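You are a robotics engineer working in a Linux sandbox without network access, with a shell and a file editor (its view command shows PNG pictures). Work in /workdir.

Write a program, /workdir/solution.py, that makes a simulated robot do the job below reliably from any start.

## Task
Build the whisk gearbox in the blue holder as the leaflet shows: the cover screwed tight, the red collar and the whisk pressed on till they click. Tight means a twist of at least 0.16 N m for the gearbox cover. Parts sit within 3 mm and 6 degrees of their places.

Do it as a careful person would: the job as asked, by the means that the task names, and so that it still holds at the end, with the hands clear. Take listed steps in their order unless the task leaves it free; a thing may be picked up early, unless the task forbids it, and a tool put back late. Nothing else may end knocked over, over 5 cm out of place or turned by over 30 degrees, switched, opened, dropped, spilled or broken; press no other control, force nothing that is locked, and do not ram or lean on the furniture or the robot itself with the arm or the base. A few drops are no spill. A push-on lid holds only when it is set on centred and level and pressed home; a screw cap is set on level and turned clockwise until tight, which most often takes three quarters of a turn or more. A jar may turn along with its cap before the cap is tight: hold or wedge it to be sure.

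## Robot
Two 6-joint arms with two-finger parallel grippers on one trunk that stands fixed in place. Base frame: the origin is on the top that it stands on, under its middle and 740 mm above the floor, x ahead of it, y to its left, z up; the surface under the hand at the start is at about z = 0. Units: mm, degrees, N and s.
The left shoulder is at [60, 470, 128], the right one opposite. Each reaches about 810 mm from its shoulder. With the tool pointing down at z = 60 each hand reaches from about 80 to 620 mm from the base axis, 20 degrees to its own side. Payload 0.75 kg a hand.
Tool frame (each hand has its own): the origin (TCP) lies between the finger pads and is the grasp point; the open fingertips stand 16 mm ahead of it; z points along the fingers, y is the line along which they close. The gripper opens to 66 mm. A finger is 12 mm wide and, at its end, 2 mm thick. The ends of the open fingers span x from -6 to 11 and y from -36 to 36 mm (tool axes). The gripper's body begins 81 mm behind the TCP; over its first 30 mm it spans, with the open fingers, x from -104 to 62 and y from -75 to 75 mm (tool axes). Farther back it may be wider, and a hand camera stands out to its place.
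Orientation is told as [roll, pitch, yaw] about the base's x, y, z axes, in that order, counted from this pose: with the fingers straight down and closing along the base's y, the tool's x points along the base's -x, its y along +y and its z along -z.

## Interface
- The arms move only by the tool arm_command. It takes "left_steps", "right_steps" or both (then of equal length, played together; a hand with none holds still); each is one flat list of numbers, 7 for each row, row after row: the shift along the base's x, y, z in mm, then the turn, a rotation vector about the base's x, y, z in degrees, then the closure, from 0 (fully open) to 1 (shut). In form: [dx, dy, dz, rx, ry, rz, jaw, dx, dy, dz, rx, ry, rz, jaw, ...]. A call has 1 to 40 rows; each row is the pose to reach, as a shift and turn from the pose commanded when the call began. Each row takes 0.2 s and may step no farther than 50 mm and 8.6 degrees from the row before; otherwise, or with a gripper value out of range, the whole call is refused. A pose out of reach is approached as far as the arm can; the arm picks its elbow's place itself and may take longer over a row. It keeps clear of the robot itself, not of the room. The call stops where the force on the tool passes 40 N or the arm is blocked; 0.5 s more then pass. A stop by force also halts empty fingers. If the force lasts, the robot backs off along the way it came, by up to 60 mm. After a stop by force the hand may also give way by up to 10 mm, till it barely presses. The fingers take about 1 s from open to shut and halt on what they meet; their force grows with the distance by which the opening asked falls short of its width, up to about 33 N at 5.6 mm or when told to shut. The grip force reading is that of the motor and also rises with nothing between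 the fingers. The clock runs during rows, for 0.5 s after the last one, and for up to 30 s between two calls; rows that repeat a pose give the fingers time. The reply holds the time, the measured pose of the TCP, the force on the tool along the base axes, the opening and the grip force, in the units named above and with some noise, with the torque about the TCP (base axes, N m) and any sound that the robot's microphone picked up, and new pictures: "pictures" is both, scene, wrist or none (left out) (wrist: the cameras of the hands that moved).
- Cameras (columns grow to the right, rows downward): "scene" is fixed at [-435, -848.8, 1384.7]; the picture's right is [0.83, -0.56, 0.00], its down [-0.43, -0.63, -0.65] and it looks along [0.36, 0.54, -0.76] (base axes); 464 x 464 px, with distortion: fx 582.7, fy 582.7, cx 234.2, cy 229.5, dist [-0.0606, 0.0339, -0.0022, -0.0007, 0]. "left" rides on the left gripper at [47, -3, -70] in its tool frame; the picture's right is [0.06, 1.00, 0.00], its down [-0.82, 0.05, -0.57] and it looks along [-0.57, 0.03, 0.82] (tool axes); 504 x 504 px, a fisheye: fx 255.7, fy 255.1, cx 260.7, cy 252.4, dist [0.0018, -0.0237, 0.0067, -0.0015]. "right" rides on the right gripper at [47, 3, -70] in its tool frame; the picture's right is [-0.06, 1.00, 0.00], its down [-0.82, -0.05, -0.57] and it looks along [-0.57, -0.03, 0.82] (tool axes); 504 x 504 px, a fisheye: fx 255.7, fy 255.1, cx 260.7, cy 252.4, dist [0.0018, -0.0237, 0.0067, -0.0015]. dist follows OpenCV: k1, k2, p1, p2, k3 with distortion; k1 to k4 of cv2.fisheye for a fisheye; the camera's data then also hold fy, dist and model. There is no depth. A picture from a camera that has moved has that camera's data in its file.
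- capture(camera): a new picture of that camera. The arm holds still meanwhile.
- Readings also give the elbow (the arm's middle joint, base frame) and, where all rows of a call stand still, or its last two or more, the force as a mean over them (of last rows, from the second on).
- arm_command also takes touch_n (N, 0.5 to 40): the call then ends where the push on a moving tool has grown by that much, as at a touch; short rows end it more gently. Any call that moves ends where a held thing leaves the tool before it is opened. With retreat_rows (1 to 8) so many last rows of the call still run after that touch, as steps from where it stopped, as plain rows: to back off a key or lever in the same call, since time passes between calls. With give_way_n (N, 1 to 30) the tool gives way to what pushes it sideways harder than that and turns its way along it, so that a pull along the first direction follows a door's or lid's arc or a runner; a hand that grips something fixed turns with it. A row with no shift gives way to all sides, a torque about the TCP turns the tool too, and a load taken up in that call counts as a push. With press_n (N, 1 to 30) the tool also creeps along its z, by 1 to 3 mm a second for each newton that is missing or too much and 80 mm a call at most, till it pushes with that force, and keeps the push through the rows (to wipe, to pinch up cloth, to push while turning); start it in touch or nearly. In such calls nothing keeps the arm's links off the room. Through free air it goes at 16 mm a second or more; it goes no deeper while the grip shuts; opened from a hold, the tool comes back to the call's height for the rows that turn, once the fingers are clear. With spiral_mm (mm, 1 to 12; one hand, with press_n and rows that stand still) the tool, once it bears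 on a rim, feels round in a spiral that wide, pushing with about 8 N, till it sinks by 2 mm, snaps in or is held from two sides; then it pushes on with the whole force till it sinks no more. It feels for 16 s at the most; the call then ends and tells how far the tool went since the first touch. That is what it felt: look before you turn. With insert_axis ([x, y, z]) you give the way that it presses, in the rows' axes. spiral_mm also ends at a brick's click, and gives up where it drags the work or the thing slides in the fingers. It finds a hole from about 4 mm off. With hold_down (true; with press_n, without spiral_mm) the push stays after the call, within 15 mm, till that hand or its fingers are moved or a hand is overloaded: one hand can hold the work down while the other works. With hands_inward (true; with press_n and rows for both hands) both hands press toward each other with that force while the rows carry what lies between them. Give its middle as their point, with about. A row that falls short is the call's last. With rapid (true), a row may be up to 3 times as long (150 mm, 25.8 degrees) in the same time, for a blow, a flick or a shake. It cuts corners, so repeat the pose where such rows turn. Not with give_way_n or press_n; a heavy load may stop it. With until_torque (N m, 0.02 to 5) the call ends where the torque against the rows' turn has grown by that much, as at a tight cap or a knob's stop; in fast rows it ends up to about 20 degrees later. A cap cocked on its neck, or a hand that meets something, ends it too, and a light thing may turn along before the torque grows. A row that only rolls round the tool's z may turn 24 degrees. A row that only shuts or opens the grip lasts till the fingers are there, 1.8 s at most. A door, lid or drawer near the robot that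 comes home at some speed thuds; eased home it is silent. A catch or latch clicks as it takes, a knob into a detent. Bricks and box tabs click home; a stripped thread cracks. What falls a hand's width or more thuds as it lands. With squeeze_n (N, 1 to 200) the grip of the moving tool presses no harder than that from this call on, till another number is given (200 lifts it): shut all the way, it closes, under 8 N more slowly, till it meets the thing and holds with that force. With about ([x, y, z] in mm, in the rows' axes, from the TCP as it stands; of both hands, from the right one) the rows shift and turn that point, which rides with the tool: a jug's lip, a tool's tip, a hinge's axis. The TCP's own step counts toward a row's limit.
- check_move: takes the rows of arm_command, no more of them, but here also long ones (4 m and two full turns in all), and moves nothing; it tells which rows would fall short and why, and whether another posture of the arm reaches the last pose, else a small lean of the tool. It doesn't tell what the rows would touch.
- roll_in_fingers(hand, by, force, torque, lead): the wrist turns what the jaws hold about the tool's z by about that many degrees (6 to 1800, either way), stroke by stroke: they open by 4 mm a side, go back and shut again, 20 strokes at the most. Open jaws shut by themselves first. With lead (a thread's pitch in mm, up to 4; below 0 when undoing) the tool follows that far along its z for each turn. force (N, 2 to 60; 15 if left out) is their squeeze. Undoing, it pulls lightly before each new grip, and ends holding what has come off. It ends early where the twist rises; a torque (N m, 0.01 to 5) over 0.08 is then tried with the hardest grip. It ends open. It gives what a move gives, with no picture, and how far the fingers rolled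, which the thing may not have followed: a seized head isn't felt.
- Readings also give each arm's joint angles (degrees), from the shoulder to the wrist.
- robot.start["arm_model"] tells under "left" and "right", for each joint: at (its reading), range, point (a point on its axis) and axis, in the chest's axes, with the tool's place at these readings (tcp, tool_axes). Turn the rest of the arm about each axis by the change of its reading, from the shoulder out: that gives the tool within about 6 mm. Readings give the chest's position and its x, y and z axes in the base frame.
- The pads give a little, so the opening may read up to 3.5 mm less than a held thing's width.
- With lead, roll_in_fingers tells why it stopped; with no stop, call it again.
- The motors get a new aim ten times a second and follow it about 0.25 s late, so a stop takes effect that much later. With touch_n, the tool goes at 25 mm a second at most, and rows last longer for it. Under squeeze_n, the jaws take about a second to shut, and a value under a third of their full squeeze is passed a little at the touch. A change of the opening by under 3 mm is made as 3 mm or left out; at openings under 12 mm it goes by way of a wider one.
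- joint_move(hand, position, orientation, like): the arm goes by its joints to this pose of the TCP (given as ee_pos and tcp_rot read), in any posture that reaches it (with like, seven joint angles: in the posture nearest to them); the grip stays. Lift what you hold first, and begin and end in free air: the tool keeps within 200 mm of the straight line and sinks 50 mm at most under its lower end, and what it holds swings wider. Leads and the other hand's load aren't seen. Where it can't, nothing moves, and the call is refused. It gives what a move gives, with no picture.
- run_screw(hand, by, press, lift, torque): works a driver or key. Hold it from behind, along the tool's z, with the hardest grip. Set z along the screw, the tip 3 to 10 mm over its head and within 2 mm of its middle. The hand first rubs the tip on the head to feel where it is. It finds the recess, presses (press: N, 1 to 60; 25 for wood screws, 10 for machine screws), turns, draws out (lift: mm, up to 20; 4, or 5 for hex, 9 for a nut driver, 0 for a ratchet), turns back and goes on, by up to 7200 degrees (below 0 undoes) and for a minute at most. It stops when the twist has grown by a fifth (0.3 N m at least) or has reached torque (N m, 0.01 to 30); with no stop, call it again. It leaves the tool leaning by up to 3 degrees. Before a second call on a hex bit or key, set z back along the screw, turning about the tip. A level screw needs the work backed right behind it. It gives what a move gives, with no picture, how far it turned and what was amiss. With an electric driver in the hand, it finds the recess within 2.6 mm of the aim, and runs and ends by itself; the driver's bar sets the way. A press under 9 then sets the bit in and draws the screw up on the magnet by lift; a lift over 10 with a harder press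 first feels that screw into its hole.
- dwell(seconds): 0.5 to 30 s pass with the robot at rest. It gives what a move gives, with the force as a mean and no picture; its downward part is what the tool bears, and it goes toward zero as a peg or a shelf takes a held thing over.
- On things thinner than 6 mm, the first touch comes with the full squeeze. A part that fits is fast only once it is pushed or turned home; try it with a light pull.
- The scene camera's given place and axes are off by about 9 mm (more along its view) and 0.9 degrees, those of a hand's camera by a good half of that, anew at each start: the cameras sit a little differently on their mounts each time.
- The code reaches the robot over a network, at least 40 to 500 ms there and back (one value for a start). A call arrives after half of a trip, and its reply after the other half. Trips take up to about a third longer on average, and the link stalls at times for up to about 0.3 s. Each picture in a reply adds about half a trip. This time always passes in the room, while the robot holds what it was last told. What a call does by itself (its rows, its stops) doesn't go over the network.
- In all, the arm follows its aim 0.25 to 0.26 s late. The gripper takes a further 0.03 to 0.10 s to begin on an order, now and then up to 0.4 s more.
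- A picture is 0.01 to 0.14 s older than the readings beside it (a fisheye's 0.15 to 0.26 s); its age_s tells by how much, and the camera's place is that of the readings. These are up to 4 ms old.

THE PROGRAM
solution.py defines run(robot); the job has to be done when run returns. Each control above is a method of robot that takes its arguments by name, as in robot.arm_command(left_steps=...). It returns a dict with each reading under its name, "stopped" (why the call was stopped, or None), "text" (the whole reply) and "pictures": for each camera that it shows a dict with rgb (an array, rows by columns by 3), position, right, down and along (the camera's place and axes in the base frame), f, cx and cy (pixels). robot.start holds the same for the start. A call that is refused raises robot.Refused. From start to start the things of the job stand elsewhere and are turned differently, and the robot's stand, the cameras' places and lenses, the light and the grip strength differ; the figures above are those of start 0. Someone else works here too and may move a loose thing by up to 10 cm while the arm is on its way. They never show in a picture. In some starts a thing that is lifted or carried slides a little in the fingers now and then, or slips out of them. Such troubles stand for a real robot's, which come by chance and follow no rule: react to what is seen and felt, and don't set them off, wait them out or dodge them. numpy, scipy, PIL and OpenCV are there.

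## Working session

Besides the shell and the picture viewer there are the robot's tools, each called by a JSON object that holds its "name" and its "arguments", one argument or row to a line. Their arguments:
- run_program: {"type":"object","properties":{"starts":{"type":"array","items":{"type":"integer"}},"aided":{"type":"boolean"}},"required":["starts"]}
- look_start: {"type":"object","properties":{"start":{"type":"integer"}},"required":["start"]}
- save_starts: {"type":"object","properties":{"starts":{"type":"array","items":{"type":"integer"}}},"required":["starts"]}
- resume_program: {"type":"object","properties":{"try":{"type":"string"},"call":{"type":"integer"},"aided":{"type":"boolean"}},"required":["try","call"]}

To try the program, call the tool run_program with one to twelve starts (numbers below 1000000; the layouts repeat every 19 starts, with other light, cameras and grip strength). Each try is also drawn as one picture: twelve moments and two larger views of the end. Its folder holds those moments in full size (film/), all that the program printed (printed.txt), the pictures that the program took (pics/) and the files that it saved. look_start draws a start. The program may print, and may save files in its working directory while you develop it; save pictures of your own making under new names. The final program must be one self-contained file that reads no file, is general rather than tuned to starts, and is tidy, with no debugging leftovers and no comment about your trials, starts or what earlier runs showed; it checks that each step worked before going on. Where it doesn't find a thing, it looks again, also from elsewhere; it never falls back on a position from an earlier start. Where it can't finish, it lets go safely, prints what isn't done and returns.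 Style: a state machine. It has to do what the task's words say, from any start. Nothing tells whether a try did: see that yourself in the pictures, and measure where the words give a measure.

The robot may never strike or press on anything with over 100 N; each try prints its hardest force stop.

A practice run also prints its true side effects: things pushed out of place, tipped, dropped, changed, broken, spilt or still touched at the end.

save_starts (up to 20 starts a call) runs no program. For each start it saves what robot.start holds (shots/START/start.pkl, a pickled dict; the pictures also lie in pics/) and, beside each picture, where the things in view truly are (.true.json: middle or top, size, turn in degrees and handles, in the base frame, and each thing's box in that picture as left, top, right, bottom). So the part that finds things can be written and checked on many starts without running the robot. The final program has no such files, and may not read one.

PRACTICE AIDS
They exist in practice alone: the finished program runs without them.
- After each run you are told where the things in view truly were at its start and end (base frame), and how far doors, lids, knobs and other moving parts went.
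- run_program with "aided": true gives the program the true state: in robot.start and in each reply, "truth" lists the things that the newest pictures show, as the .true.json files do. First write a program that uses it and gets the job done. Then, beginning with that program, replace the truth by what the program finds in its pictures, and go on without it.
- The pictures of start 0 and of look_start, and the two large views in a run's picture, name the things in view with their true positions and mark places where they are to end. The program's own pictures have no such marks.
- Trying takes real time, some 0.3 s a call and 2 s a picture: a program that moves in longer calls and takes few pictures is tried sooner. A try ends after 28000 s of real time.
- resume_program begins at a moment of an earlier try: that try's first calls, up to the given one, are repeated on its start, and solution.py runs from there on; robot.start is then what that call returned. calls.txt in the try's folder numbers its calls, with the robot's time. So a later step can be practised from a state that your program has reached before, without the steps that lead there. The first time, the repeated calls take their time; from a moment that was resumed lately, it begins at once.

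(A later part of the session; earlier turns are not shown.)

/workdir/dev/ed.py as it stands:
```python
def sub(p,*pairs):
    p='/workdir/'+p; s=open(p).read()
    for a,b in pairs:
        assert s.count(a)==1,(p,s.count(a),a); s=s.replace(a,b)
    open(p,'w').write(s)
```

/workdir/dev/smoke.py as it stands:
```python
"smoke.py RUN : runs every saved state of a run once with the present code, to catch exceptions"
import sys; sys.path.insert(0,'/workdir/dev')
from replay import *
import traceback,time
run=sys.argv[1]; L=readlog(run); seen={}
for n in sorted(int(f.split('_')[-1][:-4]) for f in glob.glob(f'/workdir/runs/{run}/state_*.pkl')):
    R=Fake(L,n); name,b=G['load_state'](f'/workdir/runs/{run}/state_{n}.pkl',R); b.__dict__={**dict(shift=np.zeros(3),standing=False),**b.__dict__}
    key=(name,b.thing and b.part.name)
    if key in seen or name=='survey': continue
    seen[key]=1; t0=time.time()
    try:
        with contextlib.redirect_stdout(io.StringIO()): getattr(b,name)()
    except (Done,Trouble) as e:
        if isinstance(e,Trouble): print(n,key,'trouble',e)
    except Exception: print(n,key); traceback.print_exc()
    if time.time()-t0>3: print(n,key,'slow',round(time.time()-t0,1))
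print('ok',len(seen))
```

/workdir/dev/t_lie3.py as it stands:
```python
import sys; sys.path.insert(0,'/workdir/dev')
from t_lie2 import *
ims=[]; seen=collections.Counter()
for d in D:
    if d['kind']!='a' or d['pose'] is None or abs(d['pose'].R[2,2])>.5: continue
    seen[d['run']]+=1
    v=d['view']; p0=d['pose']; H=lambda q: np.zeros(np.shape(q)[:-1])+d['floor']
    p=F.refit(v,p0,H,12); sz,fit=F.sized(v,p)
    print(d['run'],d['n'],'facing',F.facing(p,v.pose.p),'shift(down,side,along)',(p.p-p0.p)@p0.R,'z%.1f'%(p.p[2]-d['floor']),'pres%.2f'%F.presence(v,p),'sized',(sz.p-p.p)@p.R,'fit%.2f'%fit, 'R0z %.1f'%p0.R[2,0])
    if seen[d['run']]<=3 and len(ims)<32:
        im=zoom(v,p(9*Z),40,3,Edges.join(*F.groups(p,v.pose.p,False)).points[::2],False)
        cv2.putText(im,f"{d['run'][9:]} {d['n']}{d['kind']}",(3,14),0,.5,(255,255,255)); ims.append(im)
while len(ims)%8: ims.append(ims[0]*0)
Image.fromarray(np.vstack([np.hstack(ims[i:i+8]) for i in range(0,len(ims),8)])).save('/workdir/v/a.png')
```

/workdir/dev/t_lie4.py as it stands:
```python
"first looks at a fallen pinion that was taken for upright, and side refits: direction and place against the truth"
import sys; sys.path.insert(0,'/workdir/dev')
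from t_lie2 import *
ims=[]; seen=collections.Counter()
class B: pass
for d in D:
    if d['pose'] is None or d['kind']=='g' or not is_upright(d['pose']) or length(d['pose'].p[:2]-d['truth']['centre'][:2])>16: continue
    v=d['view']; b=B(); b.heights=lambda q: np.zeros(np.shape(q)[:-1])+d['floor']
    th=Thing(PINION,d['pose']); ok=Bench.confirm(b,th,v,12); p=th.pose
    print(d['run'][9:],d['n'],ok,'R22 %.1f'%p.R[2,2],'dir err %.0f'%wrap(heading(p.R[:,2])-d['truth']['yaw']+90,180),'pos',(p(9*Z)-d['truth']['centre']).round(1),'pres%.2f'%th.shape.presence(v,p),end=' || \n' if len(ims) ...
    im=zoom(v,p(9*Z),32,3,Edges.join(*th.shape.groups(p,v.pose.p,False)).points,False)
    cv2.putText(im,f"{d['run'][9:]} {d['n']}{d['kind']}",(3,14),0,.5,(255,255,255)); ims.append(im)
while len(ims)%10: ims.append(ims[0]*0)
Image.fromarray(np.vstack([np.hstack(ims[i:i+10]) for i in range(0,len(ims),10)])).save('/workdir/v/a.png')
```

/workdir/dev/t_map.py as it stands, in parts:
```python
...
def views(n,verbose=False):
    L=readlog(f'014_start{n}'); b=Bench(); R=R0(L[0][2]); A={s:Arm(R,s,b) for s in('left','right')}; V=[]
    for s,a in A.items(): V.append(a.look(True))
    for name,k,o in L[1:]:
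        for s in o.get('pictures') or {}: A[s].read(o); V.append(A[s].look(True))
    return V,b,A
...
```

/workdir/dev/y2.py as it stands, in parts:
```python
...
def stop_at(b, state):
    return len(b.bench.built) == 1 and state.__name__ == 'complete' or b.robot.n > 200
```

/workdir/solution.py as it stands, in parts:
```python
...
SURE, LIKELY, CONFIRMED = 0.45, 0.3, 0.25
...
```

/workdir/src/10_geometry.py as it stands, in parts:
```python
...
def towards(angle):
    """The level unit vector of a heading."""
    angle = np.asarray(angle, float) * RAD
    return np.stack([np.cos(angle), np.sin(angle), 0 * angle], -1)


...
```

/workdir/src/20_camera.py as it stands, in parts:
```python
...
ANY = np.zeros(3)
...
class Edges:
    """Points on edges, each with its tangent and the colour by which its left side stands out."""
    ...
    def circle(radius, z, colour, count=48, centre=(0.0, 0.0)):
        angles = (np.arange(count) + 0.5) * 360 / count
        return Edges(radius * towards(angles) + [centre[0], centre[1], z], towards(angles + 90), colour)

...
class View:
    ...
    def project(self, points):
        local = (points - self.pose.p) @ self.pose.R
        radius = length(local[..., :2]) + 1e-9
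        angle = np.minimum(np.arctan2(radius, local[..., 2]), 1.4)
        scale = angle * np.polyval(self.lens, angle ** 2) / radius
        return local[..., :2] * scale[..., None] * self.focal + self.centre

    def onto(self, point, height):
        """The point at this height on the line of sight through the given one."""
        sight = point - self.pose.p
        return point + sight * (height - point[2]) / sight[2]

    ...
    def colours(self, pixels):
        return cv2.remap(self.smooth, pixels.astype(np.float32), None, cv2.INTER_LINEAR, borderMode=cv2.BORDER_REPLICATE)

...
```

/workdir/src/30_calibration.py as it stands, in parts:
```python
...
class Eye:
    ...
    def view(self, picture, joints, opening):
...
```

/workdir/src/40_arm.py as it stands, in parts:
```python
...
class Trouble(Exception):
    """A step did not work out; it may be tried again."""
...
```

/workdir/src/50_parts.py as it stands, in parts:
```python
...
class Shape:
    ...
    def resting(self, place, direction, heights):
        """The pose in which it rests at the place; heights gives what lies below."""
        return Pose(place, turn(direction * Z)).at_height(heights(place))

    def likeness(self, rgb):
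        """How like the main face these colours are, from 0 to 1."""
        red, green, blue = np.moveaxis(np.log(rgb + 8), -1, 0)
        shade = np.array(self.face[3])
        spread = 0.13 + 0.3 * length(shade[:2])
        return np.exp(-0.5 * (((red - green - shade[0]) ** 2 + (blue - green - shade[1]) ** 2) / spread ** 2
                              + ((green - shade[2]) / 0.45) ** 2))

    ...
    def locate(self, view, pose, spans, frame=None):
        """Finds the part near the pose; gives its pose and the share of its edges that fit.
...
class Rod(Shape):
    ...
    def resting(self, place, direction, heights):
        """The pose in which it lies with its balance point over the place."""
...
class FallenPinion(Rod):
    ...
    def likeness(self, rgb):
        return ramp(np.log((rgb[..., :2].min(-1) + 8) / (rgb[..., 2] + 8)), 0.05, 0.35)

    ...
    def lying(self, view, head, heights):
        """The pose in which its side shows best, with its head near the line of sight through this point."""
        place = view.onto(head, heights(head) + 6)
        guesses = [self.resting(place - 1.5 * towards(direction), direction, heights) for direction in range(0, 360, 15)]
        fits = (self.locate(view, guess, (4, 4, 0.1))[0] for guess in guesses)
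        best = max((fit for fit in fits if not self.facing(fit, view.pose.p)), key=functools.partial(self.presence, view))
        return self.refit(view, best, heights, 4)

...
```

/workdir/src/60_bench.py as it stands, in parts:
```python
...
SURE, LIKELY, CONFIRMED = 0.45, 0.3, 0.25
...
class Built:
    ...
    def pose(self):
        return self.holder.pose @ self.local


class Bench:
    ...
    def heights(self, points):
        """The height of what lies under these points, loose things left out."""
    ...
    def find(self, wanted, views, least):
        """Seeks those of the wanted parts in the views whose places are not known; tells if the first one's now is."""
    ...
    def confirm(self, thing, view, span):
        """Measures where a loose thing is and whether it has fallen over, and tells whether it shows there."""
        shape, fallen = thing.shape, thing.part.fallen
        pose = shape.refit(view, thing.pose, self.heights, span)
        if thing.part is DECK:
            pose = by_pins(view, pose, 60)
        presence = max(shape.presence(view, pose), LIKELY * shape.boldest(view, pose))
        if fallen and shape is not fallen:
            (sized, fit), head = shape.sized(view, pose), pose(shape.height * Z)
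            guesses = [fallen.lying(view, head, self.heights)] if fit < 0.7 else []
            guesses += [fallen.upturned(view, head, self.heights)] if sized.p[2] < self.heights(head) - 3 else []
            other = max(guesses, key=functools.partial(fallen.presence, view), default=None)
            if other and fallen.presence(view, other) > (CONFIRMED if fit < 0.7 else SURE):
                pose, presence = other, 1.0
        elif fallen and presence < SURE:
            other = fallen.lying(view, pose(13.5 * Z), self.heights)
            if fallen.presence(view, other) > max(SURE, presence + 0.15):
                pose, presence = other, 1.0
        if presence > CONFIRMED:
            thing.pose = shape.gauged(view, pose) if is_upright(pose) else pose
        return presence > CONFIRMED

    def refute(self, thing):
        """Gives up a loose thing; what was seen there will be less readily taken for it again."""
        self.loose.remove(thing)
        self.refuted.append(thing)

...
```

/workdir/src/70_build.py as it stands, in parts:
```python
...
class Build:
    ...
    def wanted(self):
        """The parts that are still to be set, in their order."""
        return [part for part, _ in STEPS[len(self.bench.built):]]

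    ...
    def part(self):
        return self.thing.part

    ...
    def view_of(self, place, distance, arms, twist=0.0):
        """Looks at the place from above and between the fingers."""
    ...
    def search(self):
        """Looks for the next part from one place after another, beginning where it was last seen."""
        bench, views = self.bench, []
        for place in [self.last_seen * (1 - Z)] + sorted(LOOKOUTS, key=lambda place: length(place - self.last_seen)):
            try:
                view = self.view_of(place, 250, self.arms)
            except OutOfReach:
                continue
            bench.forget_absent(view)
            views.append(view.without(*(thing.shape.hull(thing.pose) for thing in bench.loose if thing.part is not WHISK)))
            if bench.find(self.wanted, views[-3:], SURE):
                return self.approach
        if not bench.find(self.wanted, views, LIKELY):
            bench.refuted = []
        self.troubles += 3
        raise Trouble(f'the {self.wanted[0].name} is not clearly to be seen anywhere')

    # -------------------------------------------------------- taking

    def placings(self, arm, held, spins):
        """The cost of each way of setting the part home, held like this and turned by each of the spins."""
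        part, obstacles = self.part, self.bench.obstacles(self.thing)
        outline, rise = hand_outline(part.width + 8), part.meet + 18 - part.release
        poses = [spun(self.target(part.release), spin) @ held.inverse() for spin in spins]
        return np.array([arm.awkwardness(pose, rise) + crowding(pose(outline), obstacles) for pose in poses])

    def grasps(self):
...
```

View /workdir/v/a.png

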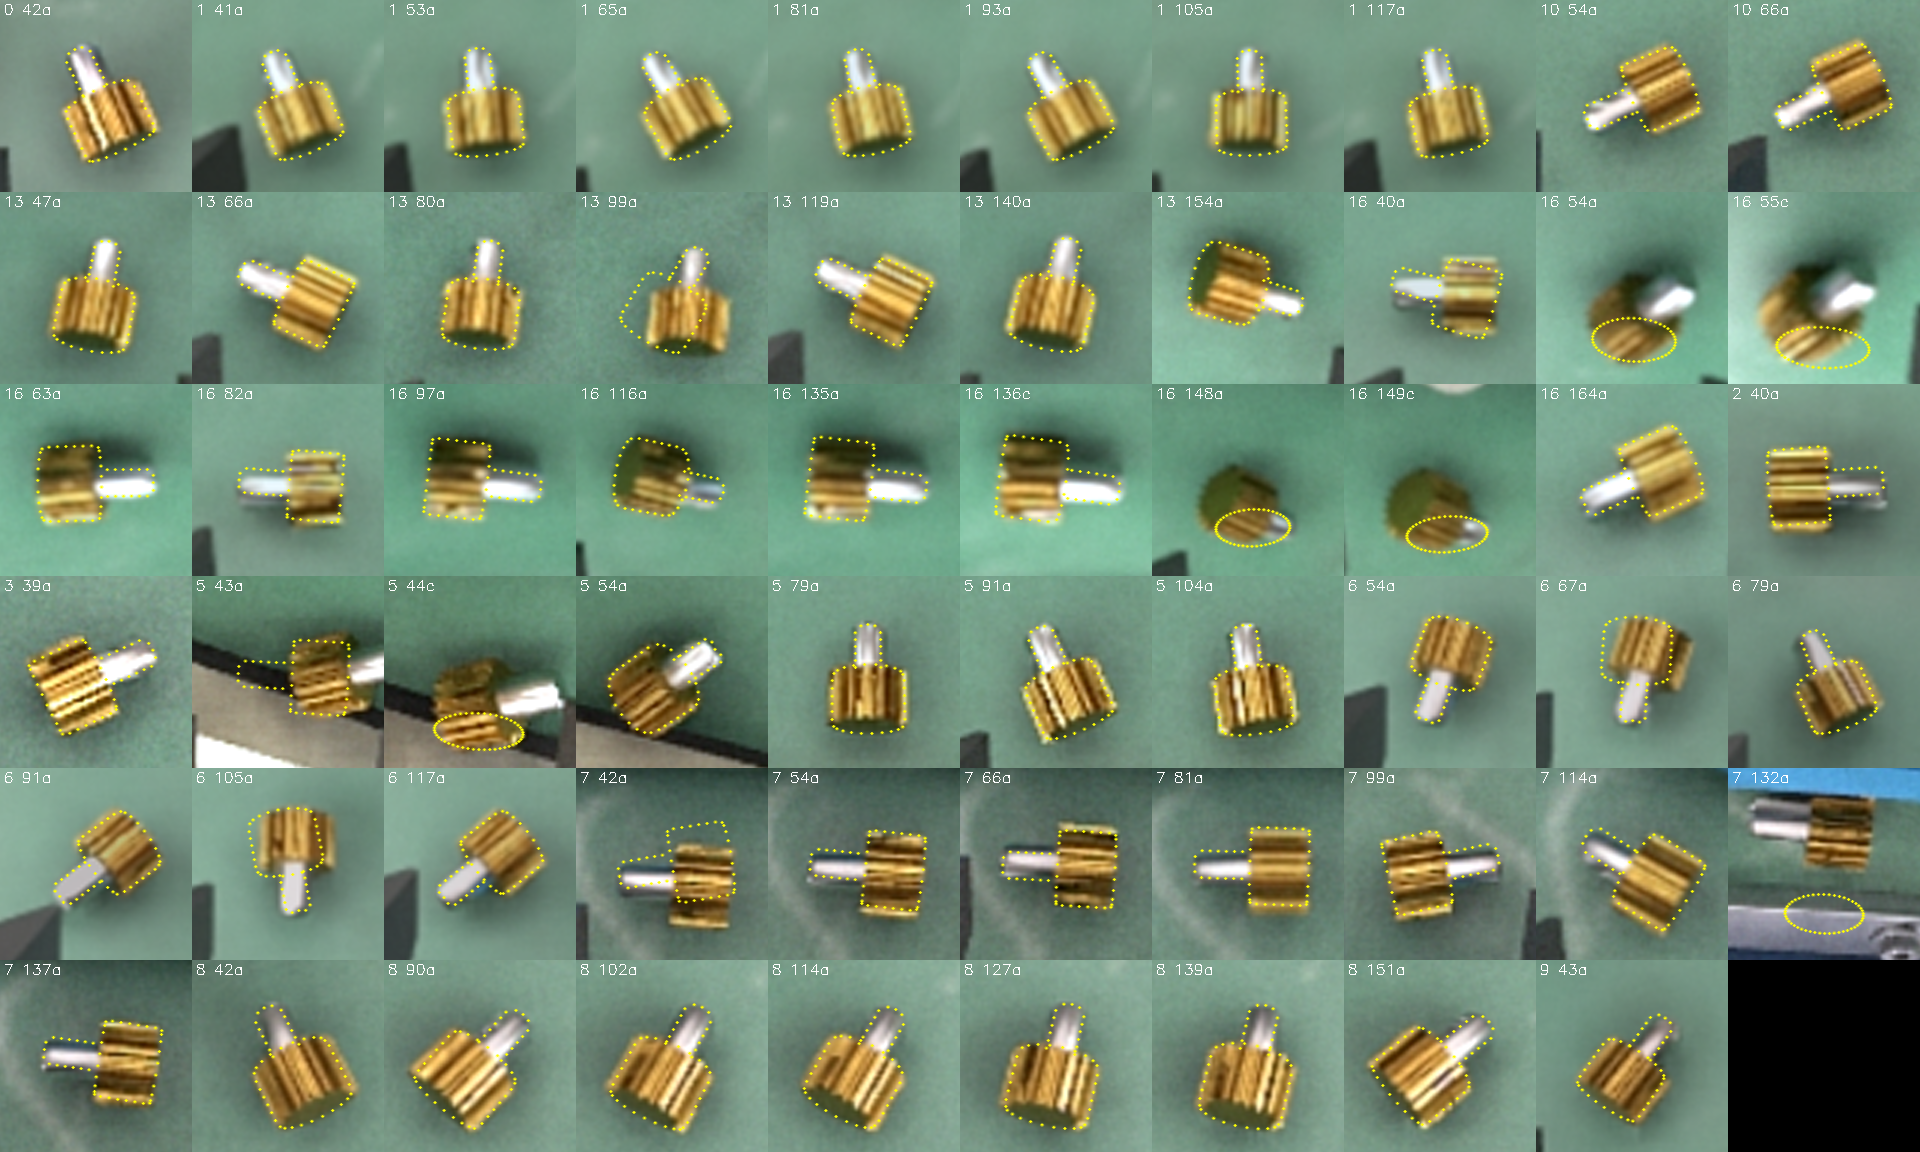

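```bash
cd /workdir; python - <<'E'
import sys,re; sys.path.insert(0,'dev')
from ed import sub
sub('src/50_parts.py',('''        place = view.onto(head, heights(head) + 6)
        guesses = [self.resting(place - 1.5 * towards(direction), direction, heights) for direction in range(0, 360, 15)]
        fits = (self.locate(view, guess, (4, 4, 0.1))[0] for guess in guesses)
''','''        place, around = view.onto(head, heights(head) + 6), np.vstack([Edges.circle(r, 0, ANY, 4 * r).points for r in range(1, 13)])
        for _ in range(4):
            brass = self.likeness(view.colours(view.project(place + around)[None])[0])
            place = place + brass @ around / (brass.sum() + 1)
        guesses = [self.resting(place - 1.5 * towards(direction), direction, heights) for direction in range(0, 360, 15)]
        fits = (self.locate(view, guess, (1.5, 1.5, 0.1))[0] for guess in guesses)
'''))
sub('src/70_build.py',('''            if bench.find(self.wanted, views[-3:], SURE):
                return self.approach
''','''            if bench.find(self.wanted, views[-3:], SURE):
                return self.inspect if self.wanted[0].fallen else self.approach
'''),('''    # -------------------------------------------------------- taking
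''','''    def inspect(self):
        """Looks from close above at a part that was found anew, to see whether it has fallen over."""
        self.thing = next(thing for thing in self.bench.loose if thing.part is self.wanted[0])
        if not self.bench.confirm(self.thing, self.view_of(self.thing.pose(9 * Z), 135, self.arms), 12):
            self.bench.refute(self.thing)
            raise Trouble(f'what looked like the {self.part.name} is something else')
        return self.approach

    # -------------------------------------------------------- taking
'''))
E
python dev/t_lie4.py | tr '|' '\n' | grep -v '^ *$' | awk '{e=$8; if (e<0) e=-e; if (e>7) print}' ; python dev/t_lie3.py | awk '{print $1,$2,$4,$(NF-9),$(NF-8),$(NF-7),$(NF-6)}' | cut -c10- | paste - - - | head -20; python dev/t_pin.py 033 2>&1 | cut -c1-170 | head -50
```

```text
 16 40 True R22 0.0 dir err -15 pos [-2.1  1.4  0.1] pres0.64 
16 54 True R22 1.0 dir err -74 pos [-2.5  4.4  1. ] pres0.55 
 16 55 True R22 1.0 dir err -74 pos [0.9 5.5 0.8] pres0.48 
 16 82 True R22 0.0 dir err -8 pos [-0.8  1.7  0.6] pres0.67 
 16 116 True R22 0.0 dir err -11 pos [-2.   2.1  0.4] pres0.39 
16 135 True R22 0.0 dir err -10 pos [-1.6  0.5 -0.4] pres0.45 
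16 148 True R22 1.0 dir err -89 pos [-12.2  -8.5   2.5] pres0.63 
 5 43 True R22 -0.0 dir err -33 pos [-5.1 11.9  0.2] pres0.31 
5 44 True R22 1.0 dir err 26 pos [ 7.3 12.2 -0.2] pres0.61 
6 67 True R22 -0.0 dir err -11 pos [-2.7 -1.6  0.1] pres0.37 
0 45 1 z6.1 pres0.82 sized [	1 44 1 z2.1 pres0.84 sized [	1 56 1 pres0.86 sized [ 1.1
1 68 1 pres0.85 sized [ 2.4	1 84 1 z3.0 pres0.85 sized [	1 96 1 pres0.84 sized [ 2.4
1 108 1 z2.7 pres0.83 sized [	1 120 1 z3.1 pres0.83 sized [	10 45 1 0.1] z5.3 pres0.76 sized
10 57 1 ] z5.7 pres0.77 sized	10 69 1 pres0.75 sized [ 0.5	13 53 1 ] z5.5 pres0.50 sized
13 69 1 ] z5.4 pres0.49 sized	13 83 1 -0.] z5.3 pres0.55 sized	13 103 1 ] z5.3 pres0.56 sized
13 122 1 ] z5.3 pres0.51 sized	13 144 1 ] z5.4 pres0.47 sized	16 43 1 z5.9 pres0.87 sized [
16 68 1 z5.0 pres0.89 sized [	16 85 1 z5.8 pres0.88 sized [	16 102 1 z5.8 pres0.93 sized [
16 119 1 z5.2 pres0.91 sized [	2 43 1 z6.3 pres0.84 sized [	3 42 1 pres0.89 sized [ 1.2
5 57 0 2.3] z6.3 pres0.74 sized	5 68 1 ] z7.2 pres0.90 sized	5 82 1 ] z6.5 pres0.87 sized
5 94 1 z6.2 pres0.89 sized [	5 107 1 ] z6.2 pres0.86 sized	6 45 1 0.2] z4.9 pres0.82 sized
6 57 1 z6.8 pres0.80 sized [	6 70 1 pres0.87 sized [ 1.6	6 82 1 z6.0 pres0.82 sized [
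6 94 1 z6.4 pres0.83 sized [	6 108 1 pres0.82 sized [ 0.7	7 45 1 ] z6.0 pres0.87 sized
7 57 1 ] z5.4 pres0.89 sized	7 69 1 z5.4 pres0.86 sized [	7 86 1 ] z5.4 pres0.85 sized
7 103 1 z5.9 pres0.88 sized [	7 119 1 z5.3 pres0.89 sized [	8 46 1 z5.9 pres0.85 sized [
8 81 1 z4.1 pres0.83 sized [	8 93 1 ] z4.4 pres0.82 sized	8 105 1 ] z4.8 pres0.82 sized
8 117 1 ] z4.9 pres0.82 sized	8 130 1 ] z4.8 pres0.81 sized	8 142 1 ] z5.3 pres0.82 sized
9 48 1 z6.6 pres0.93 sized [		
033_start39 28  sunk  3.4 fit1.00 up0.69 flip0.35 lie0.19 True R22 1.0 [ 417.6 -208.8   -1.6]|[0]
033_start39 29  sunk  3.2 fit1.00 up0.65 flip0.35 lie0.21 True R22 1.0 [ 417.6 -208.6   -2.3]|[0]
033_start41 22  sunk  1.0 fit1.00 up0.75 flip0.32 lie0.17 True R22 1.0 [314.7 -48.2  -0.4]|[0]
033_start41 23  sunk -0.5 fit1.00 up0.71 flip0.29 lie0.18 True R22 1.0 [314.5 -48.3  -0. ]|[0]
033_start42 34  sunk  4.8 fit0.77 up0.64 flip0.05 lie0.15 True R22 1.0 [218.5 -55.8  -3.3]|[0]
033_start42 35  sunk  4.4 fit0.75 up0.72 flip0.04 lie0.24 True R22 1.0 [217.1 -56.   -3.7]|[0]
033_start42 43  sunk  1.5 fit0.83 up0.77 flip0.14 lie0.20 True R22 1.0 [221.6 -56.9  -0.6]|[0]
033_start43 24  sunk  1.1 fit1.00 up0.77 flip0.28 lie0.09 True R22 1.0 [462.6 102.3  -0.4]|[0]
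033_start43 25  sunk -0.1 fit1.00 up0.72 flip0.36 lie0.13 True R22 1.0 [462.5 102.4  -0.2]|[0]
033_start47 24  sunk -0.3 fit1.00 up0.80 flip0.39 lie0.12 True R22 1.0 [148.1  63.4   0.1]|[0]
033_start47 25  sunk -1.7 fit1.00 up0.74 flip0.44 lie0.13 True R22 1.0 [148.3  63.5   0.8]|[0]
033_start48 24  sunk  0.1 fit1.00 up0.96 flip0.20 lie0.84 True R22 1.0 [447.5 163.2  -0. ]|[0]
033_start48 25  sunk  1.7 fit0.85 up0.93 flip0.17 lie0.25 True R22 1.0 [449.2 162.9  -0.8]|[0]
033_start49 38  sunk -1.1 fit1.00 up0.87 flip0.36 lie0.18 True R22 1.0 [102.3  -6.8   0.4]|[0]
033_start49 39  sunk -0.9 fit1.00 up0.83 flip0.35 lie0.14 True R22 1.0 [102.6  -6.9   0.6]|[0]
033_start50 24  sunk -6.3 fit1.00 up0.87 flip0.34 lie0.20 True R22 1.0 [419.9 265.4   4.2]|[0]
033_start50 25  sunk -6.7 fit1.00 up0.86 flip0.33 lie0.15 True R22 1.0 [420.1 266.1   5.3]|[0]
033_start51 24  sunk  1.1 fit1.00 up0.80 flip0.18 lie0.09 True R22 1.0 [445.2 -15.5  -0.5]|[0]
033_start51 25  sunk  0.2 fit1.00 up0.76 flip0.29 lie0.11 True R22 1.0 [445.2 -15.5  -0.3]|[0]
033_start54 22  sunk  2.8 fit1.00 up0.61 flip0.38 lie0.17 True R22 1.0 [361.9   6.8  -1.1]|[0]
033_start54 23  sunk  1.5 fit0.94 up0.60 flip0.34 lie0.21 True R22 1.0 [362.1   6.9  -1.2]|[0]
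033_start56 24  sunk  0.3 fit1.00 up0.59 flip0.19 lie0.26 True R22 1.0 [312.2  57.8  -0.1]|[0]
033_start56 25  sunk  0.1 fit0.98 up0.52 flip0.22 lie0.26 True R22 1.0 [312.3  58.   -0.1]|[0]
033_start57 24  sunk -1.4 fit0.21 up0.04 flip0.00 lie0.00 False R22 1.0 [446.7 180.5  -0. ]|[180]
033_start57 29  sunk  8.1 fit0.88 up0.93 flip1.00 lie0.13 True R22 -1.0 [484.1 242.4  17.9]|[180]
033_start57 30  sunk  7.4 fit0.98 up0.91 flip1.00 lie0.07 True R22 -1.0 [484.5 242.5  18. ]|[180]
```

```bash
cd /workdir; python - <<'E'
import sys,re; sys.path.insert(0,'dev')
from ed import sub
sub('src/60_bench.py',("(CONFIRMED if fit < 0.7 else SURE)","(CONFIRMED if fit < 0.7 else 0.6)"))
sub('dev/y2.py',("b.robot.n > 200","b.robot.n > 115"))
E
dev/build.sh trace y2; python dev/smoke.py 035_start16 2>&1 | tail -4
```

```text
2184 solution.py
35 ('approach', 'brass pinion') trouble the brass pinion is not where it was seen
35 ('approach', 'brass pinion') slow 4.0
75 ('release', 'brass pinion') trouble the brass pinion is not in its place
ok 11
```

{"name": "run_program", "arguments": {
  "starts": [1,6,7,10,16,4,11,12,14,17],
  "aided": true
}}

```text
start 1: the program ran to its end; ended at 232 s after 76 calls; force stops 0; side effects: none; picture: runs/036_start1/film.png
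truly, at the start (base frame, mm): brass pinion middle [413.0, -211.0, 9.0], turned 154.0 degrees; yellow bell gear middle [208.0, -237.0, 17.0], turned -101.0 degrees; pin deck middle [189.0, -335.0, 17.0], turned -101.0 degrees; spindle gear middle [301.0, -255.0, 24.0], turned -101.0 degrees; brass bush middle [248.0, 237.0, 9.0], turned -123.0 degrees; spindle bearing middle [212.0, 183.0, 8.0], turned -123.0 degrees; white planet gear middle [143.0, 305.0, 9.0], turned -123.0 degrees; black planet gear middle [196.0, 271.0, 9.0], turned -123.0 degrees; white planet gear middle [108.0, 250.0, 9.0], turned -123.0 degrees; black planet gear middle [160.0, 216.0, 9.0], turned -123.0 degrees; white planet gear middle [73.0, 196.0, 9.0], turned -123.0 degrees; black planet gear middle [125.0, 162.0, 9.0], turned -123.0 degrees; gearbox cover middle [282.0, -353.0, 38.0], turned -101.0 degrees; nose collar middle [177.0, 128.0, 9.0], turned -123.0 degrees; wire whisk middle [291.0, -158.0, 15.0], turned -104.0 degrees; gear base middle [200.0, -40.0, 26.0], turned -90.0 degrees
truly, at the end (base frame, mm): brass pinion middle [200.0, -40.0, 36.0], turned 173.0 degrees; yellow bell gear middle [208.0, -237.0, 17.0], turned -101.0 degrees; pin deck middle [189.0, -335.0, 17.0], turned -101.0 degrees; spindle gear middle [301.0, -255.0, 24.0], turned -101.0 degrees; brass bush middle [248.0, 237.0, 9.0], turned -123.0 degrees; spindle bearing middle [212.0, 183.0, 8.0], turned -123.0 degrees; white planet gear middle [143.0, 305.0, 9.0], turned -123.0 degrees; black planet gear middle [196.0, 271.0, 9.0], turned -123.0 degrees; white planet gear middle [108.0, 250.0, 9.0], turned -123.0 degrees; black planet gear middle [160.0, 216.0, 9.0], turned -123.0 degrees; white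 planet gear middle [73.0, 196.0, 9.0], turned -123.0 degrees; black planet gear middle [125.0, 162.0, 9.0], turned -123.0 degrees; gearbox cover middle [282.0, -353.0, 38.0], turned -101.0 degrees; nose collar middle [177.0, 128.0, 9.0], turned -123.0 degrees; wire whisk middle [291.0, -158.0, 15.0], turned -104.0 degrees; gear base middle [200.0, -40.0, 26.0], turned -90.0 degrees
Trouble: the brass pinion is not where it was seen
Trouble: the fingers shut to 0 mm on the brass pinion
Trouble: the fingers shut to 0 mm on the brass pinion

start 6: the program ran to its end; ended at 272 s after 92 calls; force stops 0; side effects: none; picture: runs/036_start6/film.png
truly, at the start (base frame, mm): brass pinion middle [377.0, 267.0, 9.0], turned 56.0 degrees; yellow bell gear middle [188.0, -247.0, 17.0], turned -82.0 degrees; pin deck middle [201.0, -346.0, 17.0], turned -82.0 degrees; spindle gear middle [282.0, -234.0, 24.0], turned -82.0 degrees; brass bush middle [267.0, 309.0, 9.0], turned -79.0 degrees; spindle bearing middle [280.0, 246.0, 8.0], turned -79.0 degrees; white planet gear middle [146.0, 285.0, 9.0], turned -79.0 degrees; black planet gear middle [206.0, 297.0, 9.0], turned -79.0 degrees; white planet gear middle [158.0, 221.0, 9.0], turned -79.0 degrees; black planet gear middle [219.0, 233.0, 9.0], turned -79.0 degrees; white planet gear middle [171.0, 157.0, 9.0], turned -79.0 degrees; black planet gear middle [232.0, 170.0, 9.0], turned -79.0 degrees; gearbox cover middle [296.0, -333.0, 38.0], turned -82.0 degrees; nose collar middle [293.0, 182.0, 9.0], turned -79.0 degrees; wire whisk middle [175.0, -121.0, 15.0], turned -132.0 degrees; whisk block middle [325.0, -40.0, 9.0], turned -90.0 degrees
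truly, at the end (base frame, mm): brass pinion middle [200.0, -39.0, 36.0], turned -15.0 degrees; yellow bell gear middle [188.0, -247.0, 17.0], turned -82.0 degrees; pin deck middle [201.0, -346.0, 17.0], turned -82.0 degrees; spindle gear middle [282.0, -234.0, 24.0], turned -82.0 degrees; brass bush middle [267.0, 309.0, 9.0], turned -79.0 degrees; spindle bearing middle [280.0, 246.0, 8.0], turned -79.0 degrees; white planet gear middle [146.0, 285.0, 9.0], turned -79.0 degrees; black planet gear middle [206.0, 297.0, 9.0], turned -79.0 degrees; white planet gear middle [158.0, 221.0, 9.0], turned -79.0 degrees; black planet gear middle [219.0, 233.0, 9.0], turned -79.0 degrees; white planet gear middle [171.0, 157.0, 9.0], turned -79.0 degrees; black planet gear middle [232.0, 170.0, 9.0], turned -79.0 degrees; gearbox cover middle [296.0, -333.0, 38.0], turned -82.0 degrees; nose collar middle [293.0, 182.0, 9.0], turned -79.0 degrees; wire whisk middle [175.0, -121.0, 15.0], turned -132.0 degrees; gear base middle [200.0, -40.0, 26.0], turned -90.0 degrees
Trouble: the brass pinion is not where it was seen
Trouble: the brass pinion does not go on

start 7: the program ran to its end; ended at 330 s after 117 calls; force stops 0; side effects: none; picture: runs/036_start7/film.png
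truly, at the start (base frame, mm): brass pinion middle [298.0, 62.0, 9.0], turned 93.0 degrees; yellow bell gear middle [225.0, -177.0, 17.0], turned -126.0 degrees; pin deck middle [166.0, -257.0, 17.0], turned -126.0 degrees; spindle gear middle [302.0, -233.0, 24.0], turned -126.0 degrees; brass bush middle [372.0, 300.0, 9.0], turned -90.0 degrees; spindle bearing middle [372.0, 235.0, 8.0], turned -90.0 degrees; white planet gear middle [248.0, 300.0, 9.0], turned -90.0 degrees; black planet gear middle [310.0, 300.0, 9.0], turned -90.0 degrees; white planet gear middle [248.0, 235.0, 9.0], turned -90.0 degrees; black planet gear middle [310.0, 235.0, 9.0], turned -90.0 degrees; white planet gear middle [248.0, 170.0, 9.0], turned -90.0 degrees; black planet gear middle [310.0, 170.0, 9.0], turned -90.0 degrees; gearbox cover middle [243.0, -313.0, 38.0], turned -126.0 degrees; nose collar middle [372.0, 170.0, 9.0], turned -90.0 degrees; wire whisk middle [126.0, 12.0, 15.0], turned 158.0 degrees; blue gear tray middle [310.0, 235.0, 8.0], turned -90.0 degrees
truly, at the end (base frame, mm): brass pinion middle [116.0, 143.0, 6.0], turned 151.0 degrees; yellow bell gear middle [225.0, -177.0, 17.0], turned -126.0 degrees; pin deck middle [166.0, -257.0, 17.0], turned -126.0 degrees; spindle gear middle [302.0, -233.0, 24.0], turned -126.0 degrees; spindle bearing middle [372.0, 235.0, 8.0], turned -90.0 degrees; white planet gear middle [248.0, 300.0, 9.0], turned -90.0 degrees; black planet gear middle [310.0, 300.0, 9.0], turned -90.0 degrees; white planet gear middle [248.0, 235.0, 9.0], turned -90.0 degrees; white planet gear middle [248.0, 170.0, 9.0], turned -90.0 degrees; gearbox cover middle [243.0, -313.0, 38.0], turned -126.0 degrees; nose collar middle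 [372.0, 170.0, 9.0], turned -90.0 degrees; wire whisk middle [126.0, 12.0, 15.0], turned 158.0 degrees; blue gear tray middle [310.0, 235.0, 8.0], turned -90.0 degrees; gear base middle [250.0, 10.0, 26.0], turned -89.0 degrees; white gear tray middle [232.0, -244.0, 8.0], turned -126.0 degrees; whisk block middle [375.0, 10.0, 9.0], turned -90.0 degrees
Trouble: the brass pinion is not where it was seen
Trouble: something is in the way of the hand
Trouble: something is in the way of the hand
Trouble: something is in the way of the hand
Trouble: something is in the way of the hand

start 10: the program ran to its end; ended at 200 s after 67 calls; force stops 0; side effects: none; picture: runs/036_start10/film.png
truly, at the start (base frame, mm): brass pinion middle [450.0, 160.0, 9.0], turned -124.0 degrees; yellow bell gear middle [243.0, -200.0, 17.0], turned -84.0 degrees; pin deck middle [252.0, -300.0, 17.0], turned -84.0 degrees; spindle gear middle [337.0, -191.0, 24.0], turned -84.0 degrees; brass bush middle [358.0, 339.0, 9.0], turned -82.0 degrees; spindle bearing middle [368.0, 275.0, 8.0], turned -82.0 degrees; white planet gear middle [236.0, 321.0, 9.0], turned -82.0 degrees; black planet gear middle [297.0, 330.0, 9.0], turned -82.0 degrees; white planet gear middle [245.0, 257.0, 9.0], turned -82.0 degrees; black planet gear middle [306.0, 266.0, 9.0], turned -82.0 degrees; white planet gear middle [254.0, 193.0, 9.0], turned -82.0 degrees; black planet gear middle [315.0, 201.0, 9.0], turned -82.0 degrees; gearbox cover middle [347.0, -290.0, 38.0], turned -84.0 degrees; nose collar middle [377.0, 210.0, 9.0], turned -82.0 degrees; wire whisk middle [405.0, 2.0, 24.0], turned -40.0 degrees; blue gear tray middle [306.0, 266.0, 8.0], turned -82.0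 degrees
truly, at the end (base frame, mm): brass pinion middle [250.0, 10.0, 36.0], turned 75.0 degrees; yellow bell gear middle [243.0, -200.0, 17.0], turned -84.0 degrees; pin deck middle [252.0, -300.0, 17.0], turned -84.0 degrees; spindle gear middle [337.0, -191.0, 24.0], turned -84.0 degrees; brass bush middle [358.0, 339.0, 9.0], turned -82.0 degrees; spindle bearing middle [368.0, 275.0, 8.0], turned -82.0 degrees; white planet gear middle [236.0, 321.0, 9.0], turned -82.0 degrees; black planet gear middle [297.0, 330.0, 9.0], turned -82.0 degrees; white planet gear middle [245.0, 257.0, 9.0], turned -82.0 degrees; black planet gear middle [306.0, 266.0, 9.0], turned -82.0 degrees; white planet gear middle [254.0, 193.0, 9.0], turned -82.0 degrees; black planet gear middle [315.0, 201.0, 9.0], turned -82.0 degrees; gearbox cover middle [347.0, -290.0, 38.0], turned -84.0 degrees; nose collar middle [377.0, 210.0, 9.0], turned -82.0 degrees; wire whisk middle [405.0, 2.0, 24.0], turned -40.0 degrees; gear base middle [250.0, 10.0, 26.0], turned -90.0 degrees
Trouble: the brass pinion is not where it was seen

start 16: the program ran to its end; ended at 172 s after 54 calls; force stops 0; side effects: none; picture: runs/036_start16/film.png
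truly, at the start (base frame, mm): brass pinion middle [361.0, 7.0, 9.0], turned -162.0 degrees; yellow bell gear middle [210.0, -307.0, 17.0], turned -74.0 degrees; pin deck middle [238.0, -403.0, 17.0], turned -74.0 degrees; spindle gear middle [301.0, -281.0, 24.0], turned -74.0 degrees; brass bush middle [292.0, 241.0, 9.0], turned -99.0 degrees; spindle bearing middle [282.0, 177.0, 8.0], turned -99.0 degrees; white planet gear middle [169.0, 260.0, 9.0], turned -99.0 degrees; black planet gear middle [231.0, 251.0, 9.0], turned -99.0 degrees; white planet gear middle [159.0, 196.0, 9.0], turned -99.0 degrees; black planet gear middle [220.0, 187.0, 9.0], turned -99.0 degrees; white planet gear middle [149.0, 132.0, 9.0], turned -99.0 degrees; black planet gear middle [210.0, 122.0, 9.0], turned -99.0 degrees; gearbox cover middle [329.0, -377.0, 38.0], turned -74.0 degrees; nose collar middle [272.0, 113.0, 9.0], turned -99.0 degrees; wire whisk middle [346.0, -132.0, 24.0], turned 138.0 degrees; whisk block middle [375.0, -90.0, 9.0], turned -90.0 degrees
truly, at the end (base frame, mm): brass pinion middle [250.0, -90.0, 36.0], turned 45.0 degrees; yellow bell gear middle [210.0, -307.0, 17.0], turned -74.0 degrees; pin deck middle [238.0, -403.0, 17.0], turned -74.0 degrees; spindle gear middle [301.0, -281.0, 24.0], turned -74.0 degrees; brass bush middle [292.0, 241.0, 9.0], turned -99.0 degrees; spindle bearing middle [282.0, 177.0, 8.0], turned -99.0 degrees; white planet gear middle [169.0, 260.0, 9.0], turned -99.0 degrees; black planet gear middle [231.0, 251.0, 9.0], turned -99.0 degrees; white planet gear middle [159.0, 196.0, 9.0], turned -99.0 degrees; black planet gear middle [220.0, 187.0, 9.0], turned -99.0 degrees; white planet gear middle [149.0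, 132.0, 9.0], turned -99.0 degrees; black planet gear middle [210.0, 122.0, 9.0], turned -99.0 degrees; gearbox cover middle [329.0, -377.0, 38.0], turned -74.0 degrees; nose collar middle [272.0, 113.0, 9.0], turned -99.0 degrees; wire whisk middle [346.0, -132.0, 24.0], turned 138.0 degrees; gear base middle [250.0, -90.0, 26.0], turned -90.0 degrees
Trouble: the brass pinion is not where it was seen

start 4: the program ran to its end; ended at 337 s after 116 calls; force stops 0; side effects: none; picture: runs/036_start4/film.png
truly, at the start (base frame, mm): brass pinion middle [225.0, -57.0, 9.0], turned 141.0 degrees; yellow bell gear middle [171.0, -210.0, 17.0], turned -100.0 degrees; pin deck middle [153.0, -308.0, 17.0], turned -100.0 degrees; spindle gear middle [264.0, -226.0, 24.0], turned -100.0 degrees; brass bush middle [325.0, 286.0, 9.0], turned -98.0 degrees; spindle bearing middle [316.0, 221.0, 8.0], turned -98.0 degrees; white planet gear middle [202.0, 302.0, 9.0], turned -98.0 degrees; black planet gear middle [263.0, 294.0, 9.0], turned -98.0 degrees; white planet gear middle [193.0, 238.0, 9.0], turned -98.0 degrees; black planet gear middle [254.0, 230.0, 9.0], turned -98.0 degrees; white planet gear middle [184.0, 174.0, 9.0], turned -98.0 degrees; black planet gear middle [246.0, 165.0, 9.0], turned -98.0 degrees; gearbox cover middle [247.0, -325.0, 38.0], turned -100.0 degrees; nose collar middle [307.0, 157.0, 9.0], turned -98.0 degrees; wire whisk middle [284.0, -37.0, 24.0], turned 18.0 degrees; leaflet middle [520.0, -33.0, 133.0], turned -81.0 degrees
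truly, at the end (base frame, mm): brass pinion middle [395.0, -248.0, 6.0], turned 5.0 degrees; yellow bell gear middle [171.0, -210.0, 17.0], turned -100.0 degrees; pin deck middle [153.0, -308.0, 17.0], turned -100.0 degrees; spindle gear middle [264.0, -226.0, 24.0], turned -100.0 degrees; brass bush middle [325.0, 286.0, 9.0], turned -98.0 degrees; spindle bearing middle [316.0, 221.0, 8.0], turned -98.0 degrees; white planet gear middle [202.0, 302.0, 9.0], turned -98.0 degrees; black planet gear middle [263.0, 294.0, 9.0], turned -98.0 degrees; white planet gear middle [193.0, 238.0, 9.0], turned -98.0 degrees; black planet gear middle [254.0, 230.0, 9.0], turned -98.0 degrees; white planet gear middle [184.0, 174.0, 9.0], turned -98.0 degrees; black planet gear middle [246.0, 165.0, 9.0], turned -98.0 degrees; gearbox cover middle [247.0, -325.0, 38.0], turned -100.0 degrees; nose collar middle [307.0, 157.0, 9.0], turned -98.0 degrees; wire whisk middle [328.0, -29.0, 15.0], turned -23.0 degrees; blue gear tray middle [254.0, 230.0, 8.0], turned -98.0 degrees
Trouble: something is in the way of the hand
Trouble: no hand can take the brass pinion
Trouble: the brass pinion is not where it was seen
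Trouble: the brass pinion has fallen over
Trouble: the brass pinion has tilted in the fingers
Trouble: stopped in row 3 (right hand): the held thing left the tool; the commanded pose is now the measured one

start 11: the program ran to its end; ended at 225 s after 75 calls; force stops 0; side effects: none; picture: runs/036_start11/film.png
truly, at the start (base frame, mm): brass pinion middle [108.0, -7.0, 9.0], turned -52.0 degrees; yellow bell gear middle [259.0, -161.0, 17.0], turned -91.0 degrees; pin deck middle [257.0, -261.0, 17.0], turned -91.0 degrees; spindle gear middle [354.0, -163.0, 24.0], turned -91.0 degrees; brass bush middle [350.0, 323.0, 9.0], turned -91.0 degrees; spindle bearing middle [348.0, 258.0, 8.0], turned -91.0 degrees; white planet gear middle [226.0, 326.0, 9.0], turned -91.0 degrees; black planet gear middle [288.0, 325.0, 9.0], turned -91.0 degrees; white planet gear middle [224.0, 261.0, 9.0], turned -91.0 degrees; black planet gear middle [286.0, 260.0, 9.0], turned -91.0 degrees; white planet gear middle [222.0, 196.0, 9.0], turned -91.0 degrees; black planet gear middle [284.0, 195.0, 9.0], turned -91.0 degrees; gearbox cover middle [352.0, -263.0, 38.0], turned -91.0 degrees; nose collar middle [346.0, 193.0, 9.0], turned -91.0 degrees; wire whisk middle [331.0, -32.0, 77.0], turned -97.0 degrees; white gear tray middle [303.0, -212.0, 8.0], turned -91.0 degrees
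truly, at the end (base frame, mm): brass pinion middle [250.0, 10.0, 36.0], turned -62.0 degrees; yellow bell gear middle [259.0, -161.0, 17.0], turned -91.0 degrees; pin deck middle [257.0, -261.0, 17.0], turned -91.0 degrees; spindle gear middle [354.0, -163.0, 24.0], turned -91.0 degrees; spindle bearing middle [348.0, 258.0, 8.0], turned -91.0 degrees; white planet gear middle [226.0, 326.0, 9.0], turned -91.0 degrees; white planet gear middle [224.0, 261.0, 9.0], turned -91.0 degrees; black planet gear middle [286.0, 260.0, 9.0], turned -91.0 degrees; white planet gear middle [222.0, 196.0, 9.0], turned -91.0 degrees; black planet gear middle [284.0, 195.0, 9.0], turned -91.0 degrees; gearbox cover middle [352.0, -263.0, 38.0], turned -91.0 degrees; nose collar middle [346.0, 193.0, 9.0], turned -91.0 degrees; wire whisk middle [118.0, 110.0, 15.0], turned 75.0 degrees; gear base middle [250.0, 10.0, 26.0], turned -90.0 degrees; whisk block middle [336.0, 7.0, 9.0], turned -97.0 degrees; blue gear tray middle [286.0, 260.0, 8.0], turned -91.0 degrees
Trouble: the brass pinion is not where it was seen

start 12: the program ran to its end; ended at 174 s after 56 calls; force stops 0; side effects: none; picture: runs/036_start12/film.png
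truly, at the start (base frame, mm): brass pinion middle [425.0, 264.0, 9.0], turned -111.0 degrees; yellow bell gear middle [241.0, -157.0, 17.0], turned -100.0 degrees; pin deck middle [224.0, -256.0, 17.0], turned -100.0 degrees; spindle gear middle [335.0, -173.0, 24.0], turned -100.0 degrees; brass bush middle [324.0, 387.0, 9.0], turned -82.0 degrees; spindle bearing middle [334.0, 322.0, 8.0], turned -82.0 degrees; white planet gear middle [201.0, 368.0, 9.0], turned -82.0 degrees; black planet gear middle [263.0, 378.0, 9.0], turned -82.0 degrees; white planet gear middle [211.0, 304.0, 9.0], turned -82.0 degrees; black planet gear middle [272.0, 313.0, 9.0], turned -82.0 degrees; white planet gear middle [220.0, 240.0, 9.0], turned -82.0 degrees; black planet gear middle [282.0, 249.0, 9.0], turned -82.0 degrees; gearbox cover middle [318.0, -272.0, 38.0], turned -100.0 degrees; nose collar middle [343.0, 258.0, 9.0], turned -82.0 degrees; wire whisk middle [359.0, 43.0, 23.0], turned 156.0 degrees; whisk block middle [398.0, 52.0, 9.0], turned -94.0 degrees
truly, at the end (base frame, mm): brass pinion middle [250.0, 60.0, 36.0], turned -160.0 degrees; yellow bell gear middle [241.0, -157.0, 17.0], turned -100.0 degrees; pin deck middle [224.0, -256.0, 17.0], turned -100.0 degrees; spindle gear middle [335.0, -173.0, 24.0], turned -100.0 degrees; brass bush middle [324.0, 387.0, 9.0], turned -82.0 degrees; spindle bearing middle [334.0, 322.0, 8.0], turned -82.0 degrees; white planet gear middle [201.0, 368.0, 9.0], turned -82.0 degrees; black planet gear middle [263.0, 378.0, 9.0], turned -82.0 degrees; white planet gear middle [211.0, 304.0, 9.0], turned -82.0 degrees; black planet gear middle [272.0, 313.0, 9.0], turned -82.0 degrees; white planet gear middle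 [220.0, 240.0, 9.0], turned -82.0 degrees; black planet gear middle [282.0, 249.0, 9.0], turned -82.0 degrees; gearbox cover middle [318.0, -272.0, 38.0], turned -100.0 degrees; nose collar middle [343.0, 258.0, 9.0], turned -82.0 degrees; wire whisk middle [359.0, 43.0, 23.0], turned 156.0 degrees; gear base middle [250.0, 60.0, 26.0], turned -90.0 degrees
Trouble: the brass pinion is not where it was seen

start 14: the program ran to its end; ended at 322 s after 112 calls; force stops 1, the hardest at 46 N; side effects: none; picture: runs/036_start14/film.png
truly, at the start (base frame, mm): brass pinion middle [179.0, 13.0, 15.0], turned 147.0 degrees; yellow bell gear middle [229.0, -245.0, 17.0], turned -90.0 degrees; pin deck middle [228.0, -345.0, 17.0], turned -90.0 degrees; spindle gear middle [324.0, -246.0, 24.0], turned -90.0 degrees; brass bush middle [356.0, 224.0, 9.0], turned -108.0 degrees; spindle bearing middle [336.0, 163.0, 8.0], turned -108.0 degrees; white planet gear middle [239.0, 263.0, 9.0], turned -108.0 degrees; black planet gear middle [297.0, 244.0, 9.0], turned -108.0 degrees; white planet gear middle [218.0, 201.0, 9.0], turned -108.0 degrees; black planet gear middle [277.0, 182.0, 9.0], turned -108.0 degrees; white planet gear middle [198.0, 140.0, 9.0], turned -108.0 degrees; black planet gear middle [257.0, 120.0, 9.0], turned -108.0 degrees; gearbox cover middle [324.0, -346.0, 38.0], turned -90.0 degrees; nose collar middle [315.0, 101.0, 9.0], turned -108.0 degrees; wire whisk middle [341.0, -44.0, 23.0], turned 51.0 degrees; blue gear tray middle [277.0, 182.0, 8.0], turned -108.0 degrees
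truly, at the end (base frame, mm): brass pinion middle [200.0, -40.0, 36.0], turned -32.0 degrees; yellow bell gear middle [229.0, -245.0, 17.0], turned -90.0 degrees; pin deck middle [228.0, -345.0, 17.0], turned -90.0 degrees; spindle gear middle [324.0, -246.0, 24.0], turned -90.0 degrees; brass bush middle [356.0, 224.0, 9.0], turned -108.0 degrees; spindle bearing middle [336.0, 163.0, 8.0], turned -108.0 degrees; white planet gear middle [239.0, 263.0, 9.0], turned -108.0 degrees; black planet gear middle [297.0, 244.0, 9.0], turned -108.0 degrees; white planet gear middle [218.0, 201.0, 9.0], turned -108.0 degrees; black planet gear middle [277.0, 182.0, 9.0], turned -108.0 degrees; white planet gear middle [198.0, 140.0, 9.0], turned -108.0 degrees; black planet gear middle [257.0, 120.0, 9.0], turned -108.0 degrees; gearbox cover middle [324.0, -346.0, 38.0], turned -90.0 degrees; nose collar middle [315.0, 101.0, 9.0], turned -108.0 degrees; wire whisk middle [341.0, -44.0, 23.0], turned 51.0 degrees; gear base middle [200.0, -40.0, 26.0], turned -90.0 degrees
Trouble: something is in the way of the hand
Trouble: the brass pinion is not where it was seen
Trouble: stopped in row 14 (right hand): the force on the tool passed its limit at 46 N (the readings are from after the stop); the commanded pose is now the measured one

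start 17: the program ran to its end; ended at 254 s after 76 calls; force stops 0; side effects: none; picture: runs/036_start17/film.png
truly, at the start (base frame, mm): brass pinion middle [-4.0, 233.0, 9.0], turned -126.0 degrees; yellow bell gear middle [156.0, -49.0, 17.0], turned -90.0 degrees; pin deck middle [156.0, -149.0, 17.0], turned -90.0 degrees; spindle gear middle [251.0, -48.0, 24.0], turned -90.0 degrees; brass bush middle [336.0, 412.0, 9.0], turned -90.0 degrees; spindle bearing middle [336.0, 347.0, 8.0], turned -90.0 degrees; white planet gear middle [212.0, 413.0, 9.0], turned -90.0 degrees; black planet gear middle [274.0, 413.0, 9.0], turned -90.0 degrees; white planet gear middle [212.0, 348.0, 9.0], turned -90.0 degrees; black planet gear middle [274.0, 348.0, 9.0], turned -90.0 degrees; white planet gear middle [211.0, 283.0, 9.0], turned -90.0 degrees; black planet gear middle [273.0, 283.0, 9.0], turned -90.0 degrees; gearbox cover middle [252.0, -148.0, 38.0], turned -90.0 degrees; nose collar middle [335.0, 282.0, 9.0], turned -90.0 degrees; wire whisk middle [317.0, 74.0, 15.0], turned -8.0 degrees; blue gear tray middle [274.0, 348.0, 8.0], turned -90.0 degrees
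truly, at the end (base frame, mm): brass pinion middle [150.0, 110.0, 36.0], turned -119.0 degrees; yellow bell gear middle [156.0, -49.0, 17.0], turned -90.0 degrees; pin deck middle [156.0, -149.0, 17.0], turned -90.0 degrees; spindle gear middle [251.0, -48.0, 24.0], turned -90.0 degrees; brass bush middle [336.0, 412.0, 9.0], turned -90.0 degrees; spindle bearing middle [336.0, 347.0, 8.0], turned -90.0 degrees; white planet gear middle [212.0, 413.0, 9.0], turned -90.0 degrees; black planet gear middle [274.0, 413.0, 9.0], turned -90.0 degrees; white planet gear middle [212.0, 348.0, 9.0], turned -90.0 degrees; black planet gear middle [274.0, 348.0, 9.0], turned -90.0 degrees; white planet gear middle [211.0, 283.0, 9.0], turned -90.0 degrees; black planet gear middle [273.0, 283.0, 9.0], turned -90.0 degrees; gearbox cover middle [252.0, -148.0, 38.0], turned -90.0 degrees; nose collar middle [335.0, 282.0, 9.0], turned -90.0 degrees; wire whisk middle [317.0, 74.0, 15.0], turned -8.0 degrees; gear base middle [150.0, 110.0, 26.0], turned -90.0 degrees
Trouble: the brass pinion is not where it was seen
Trouble: the brass pinion is not where it was seen
```

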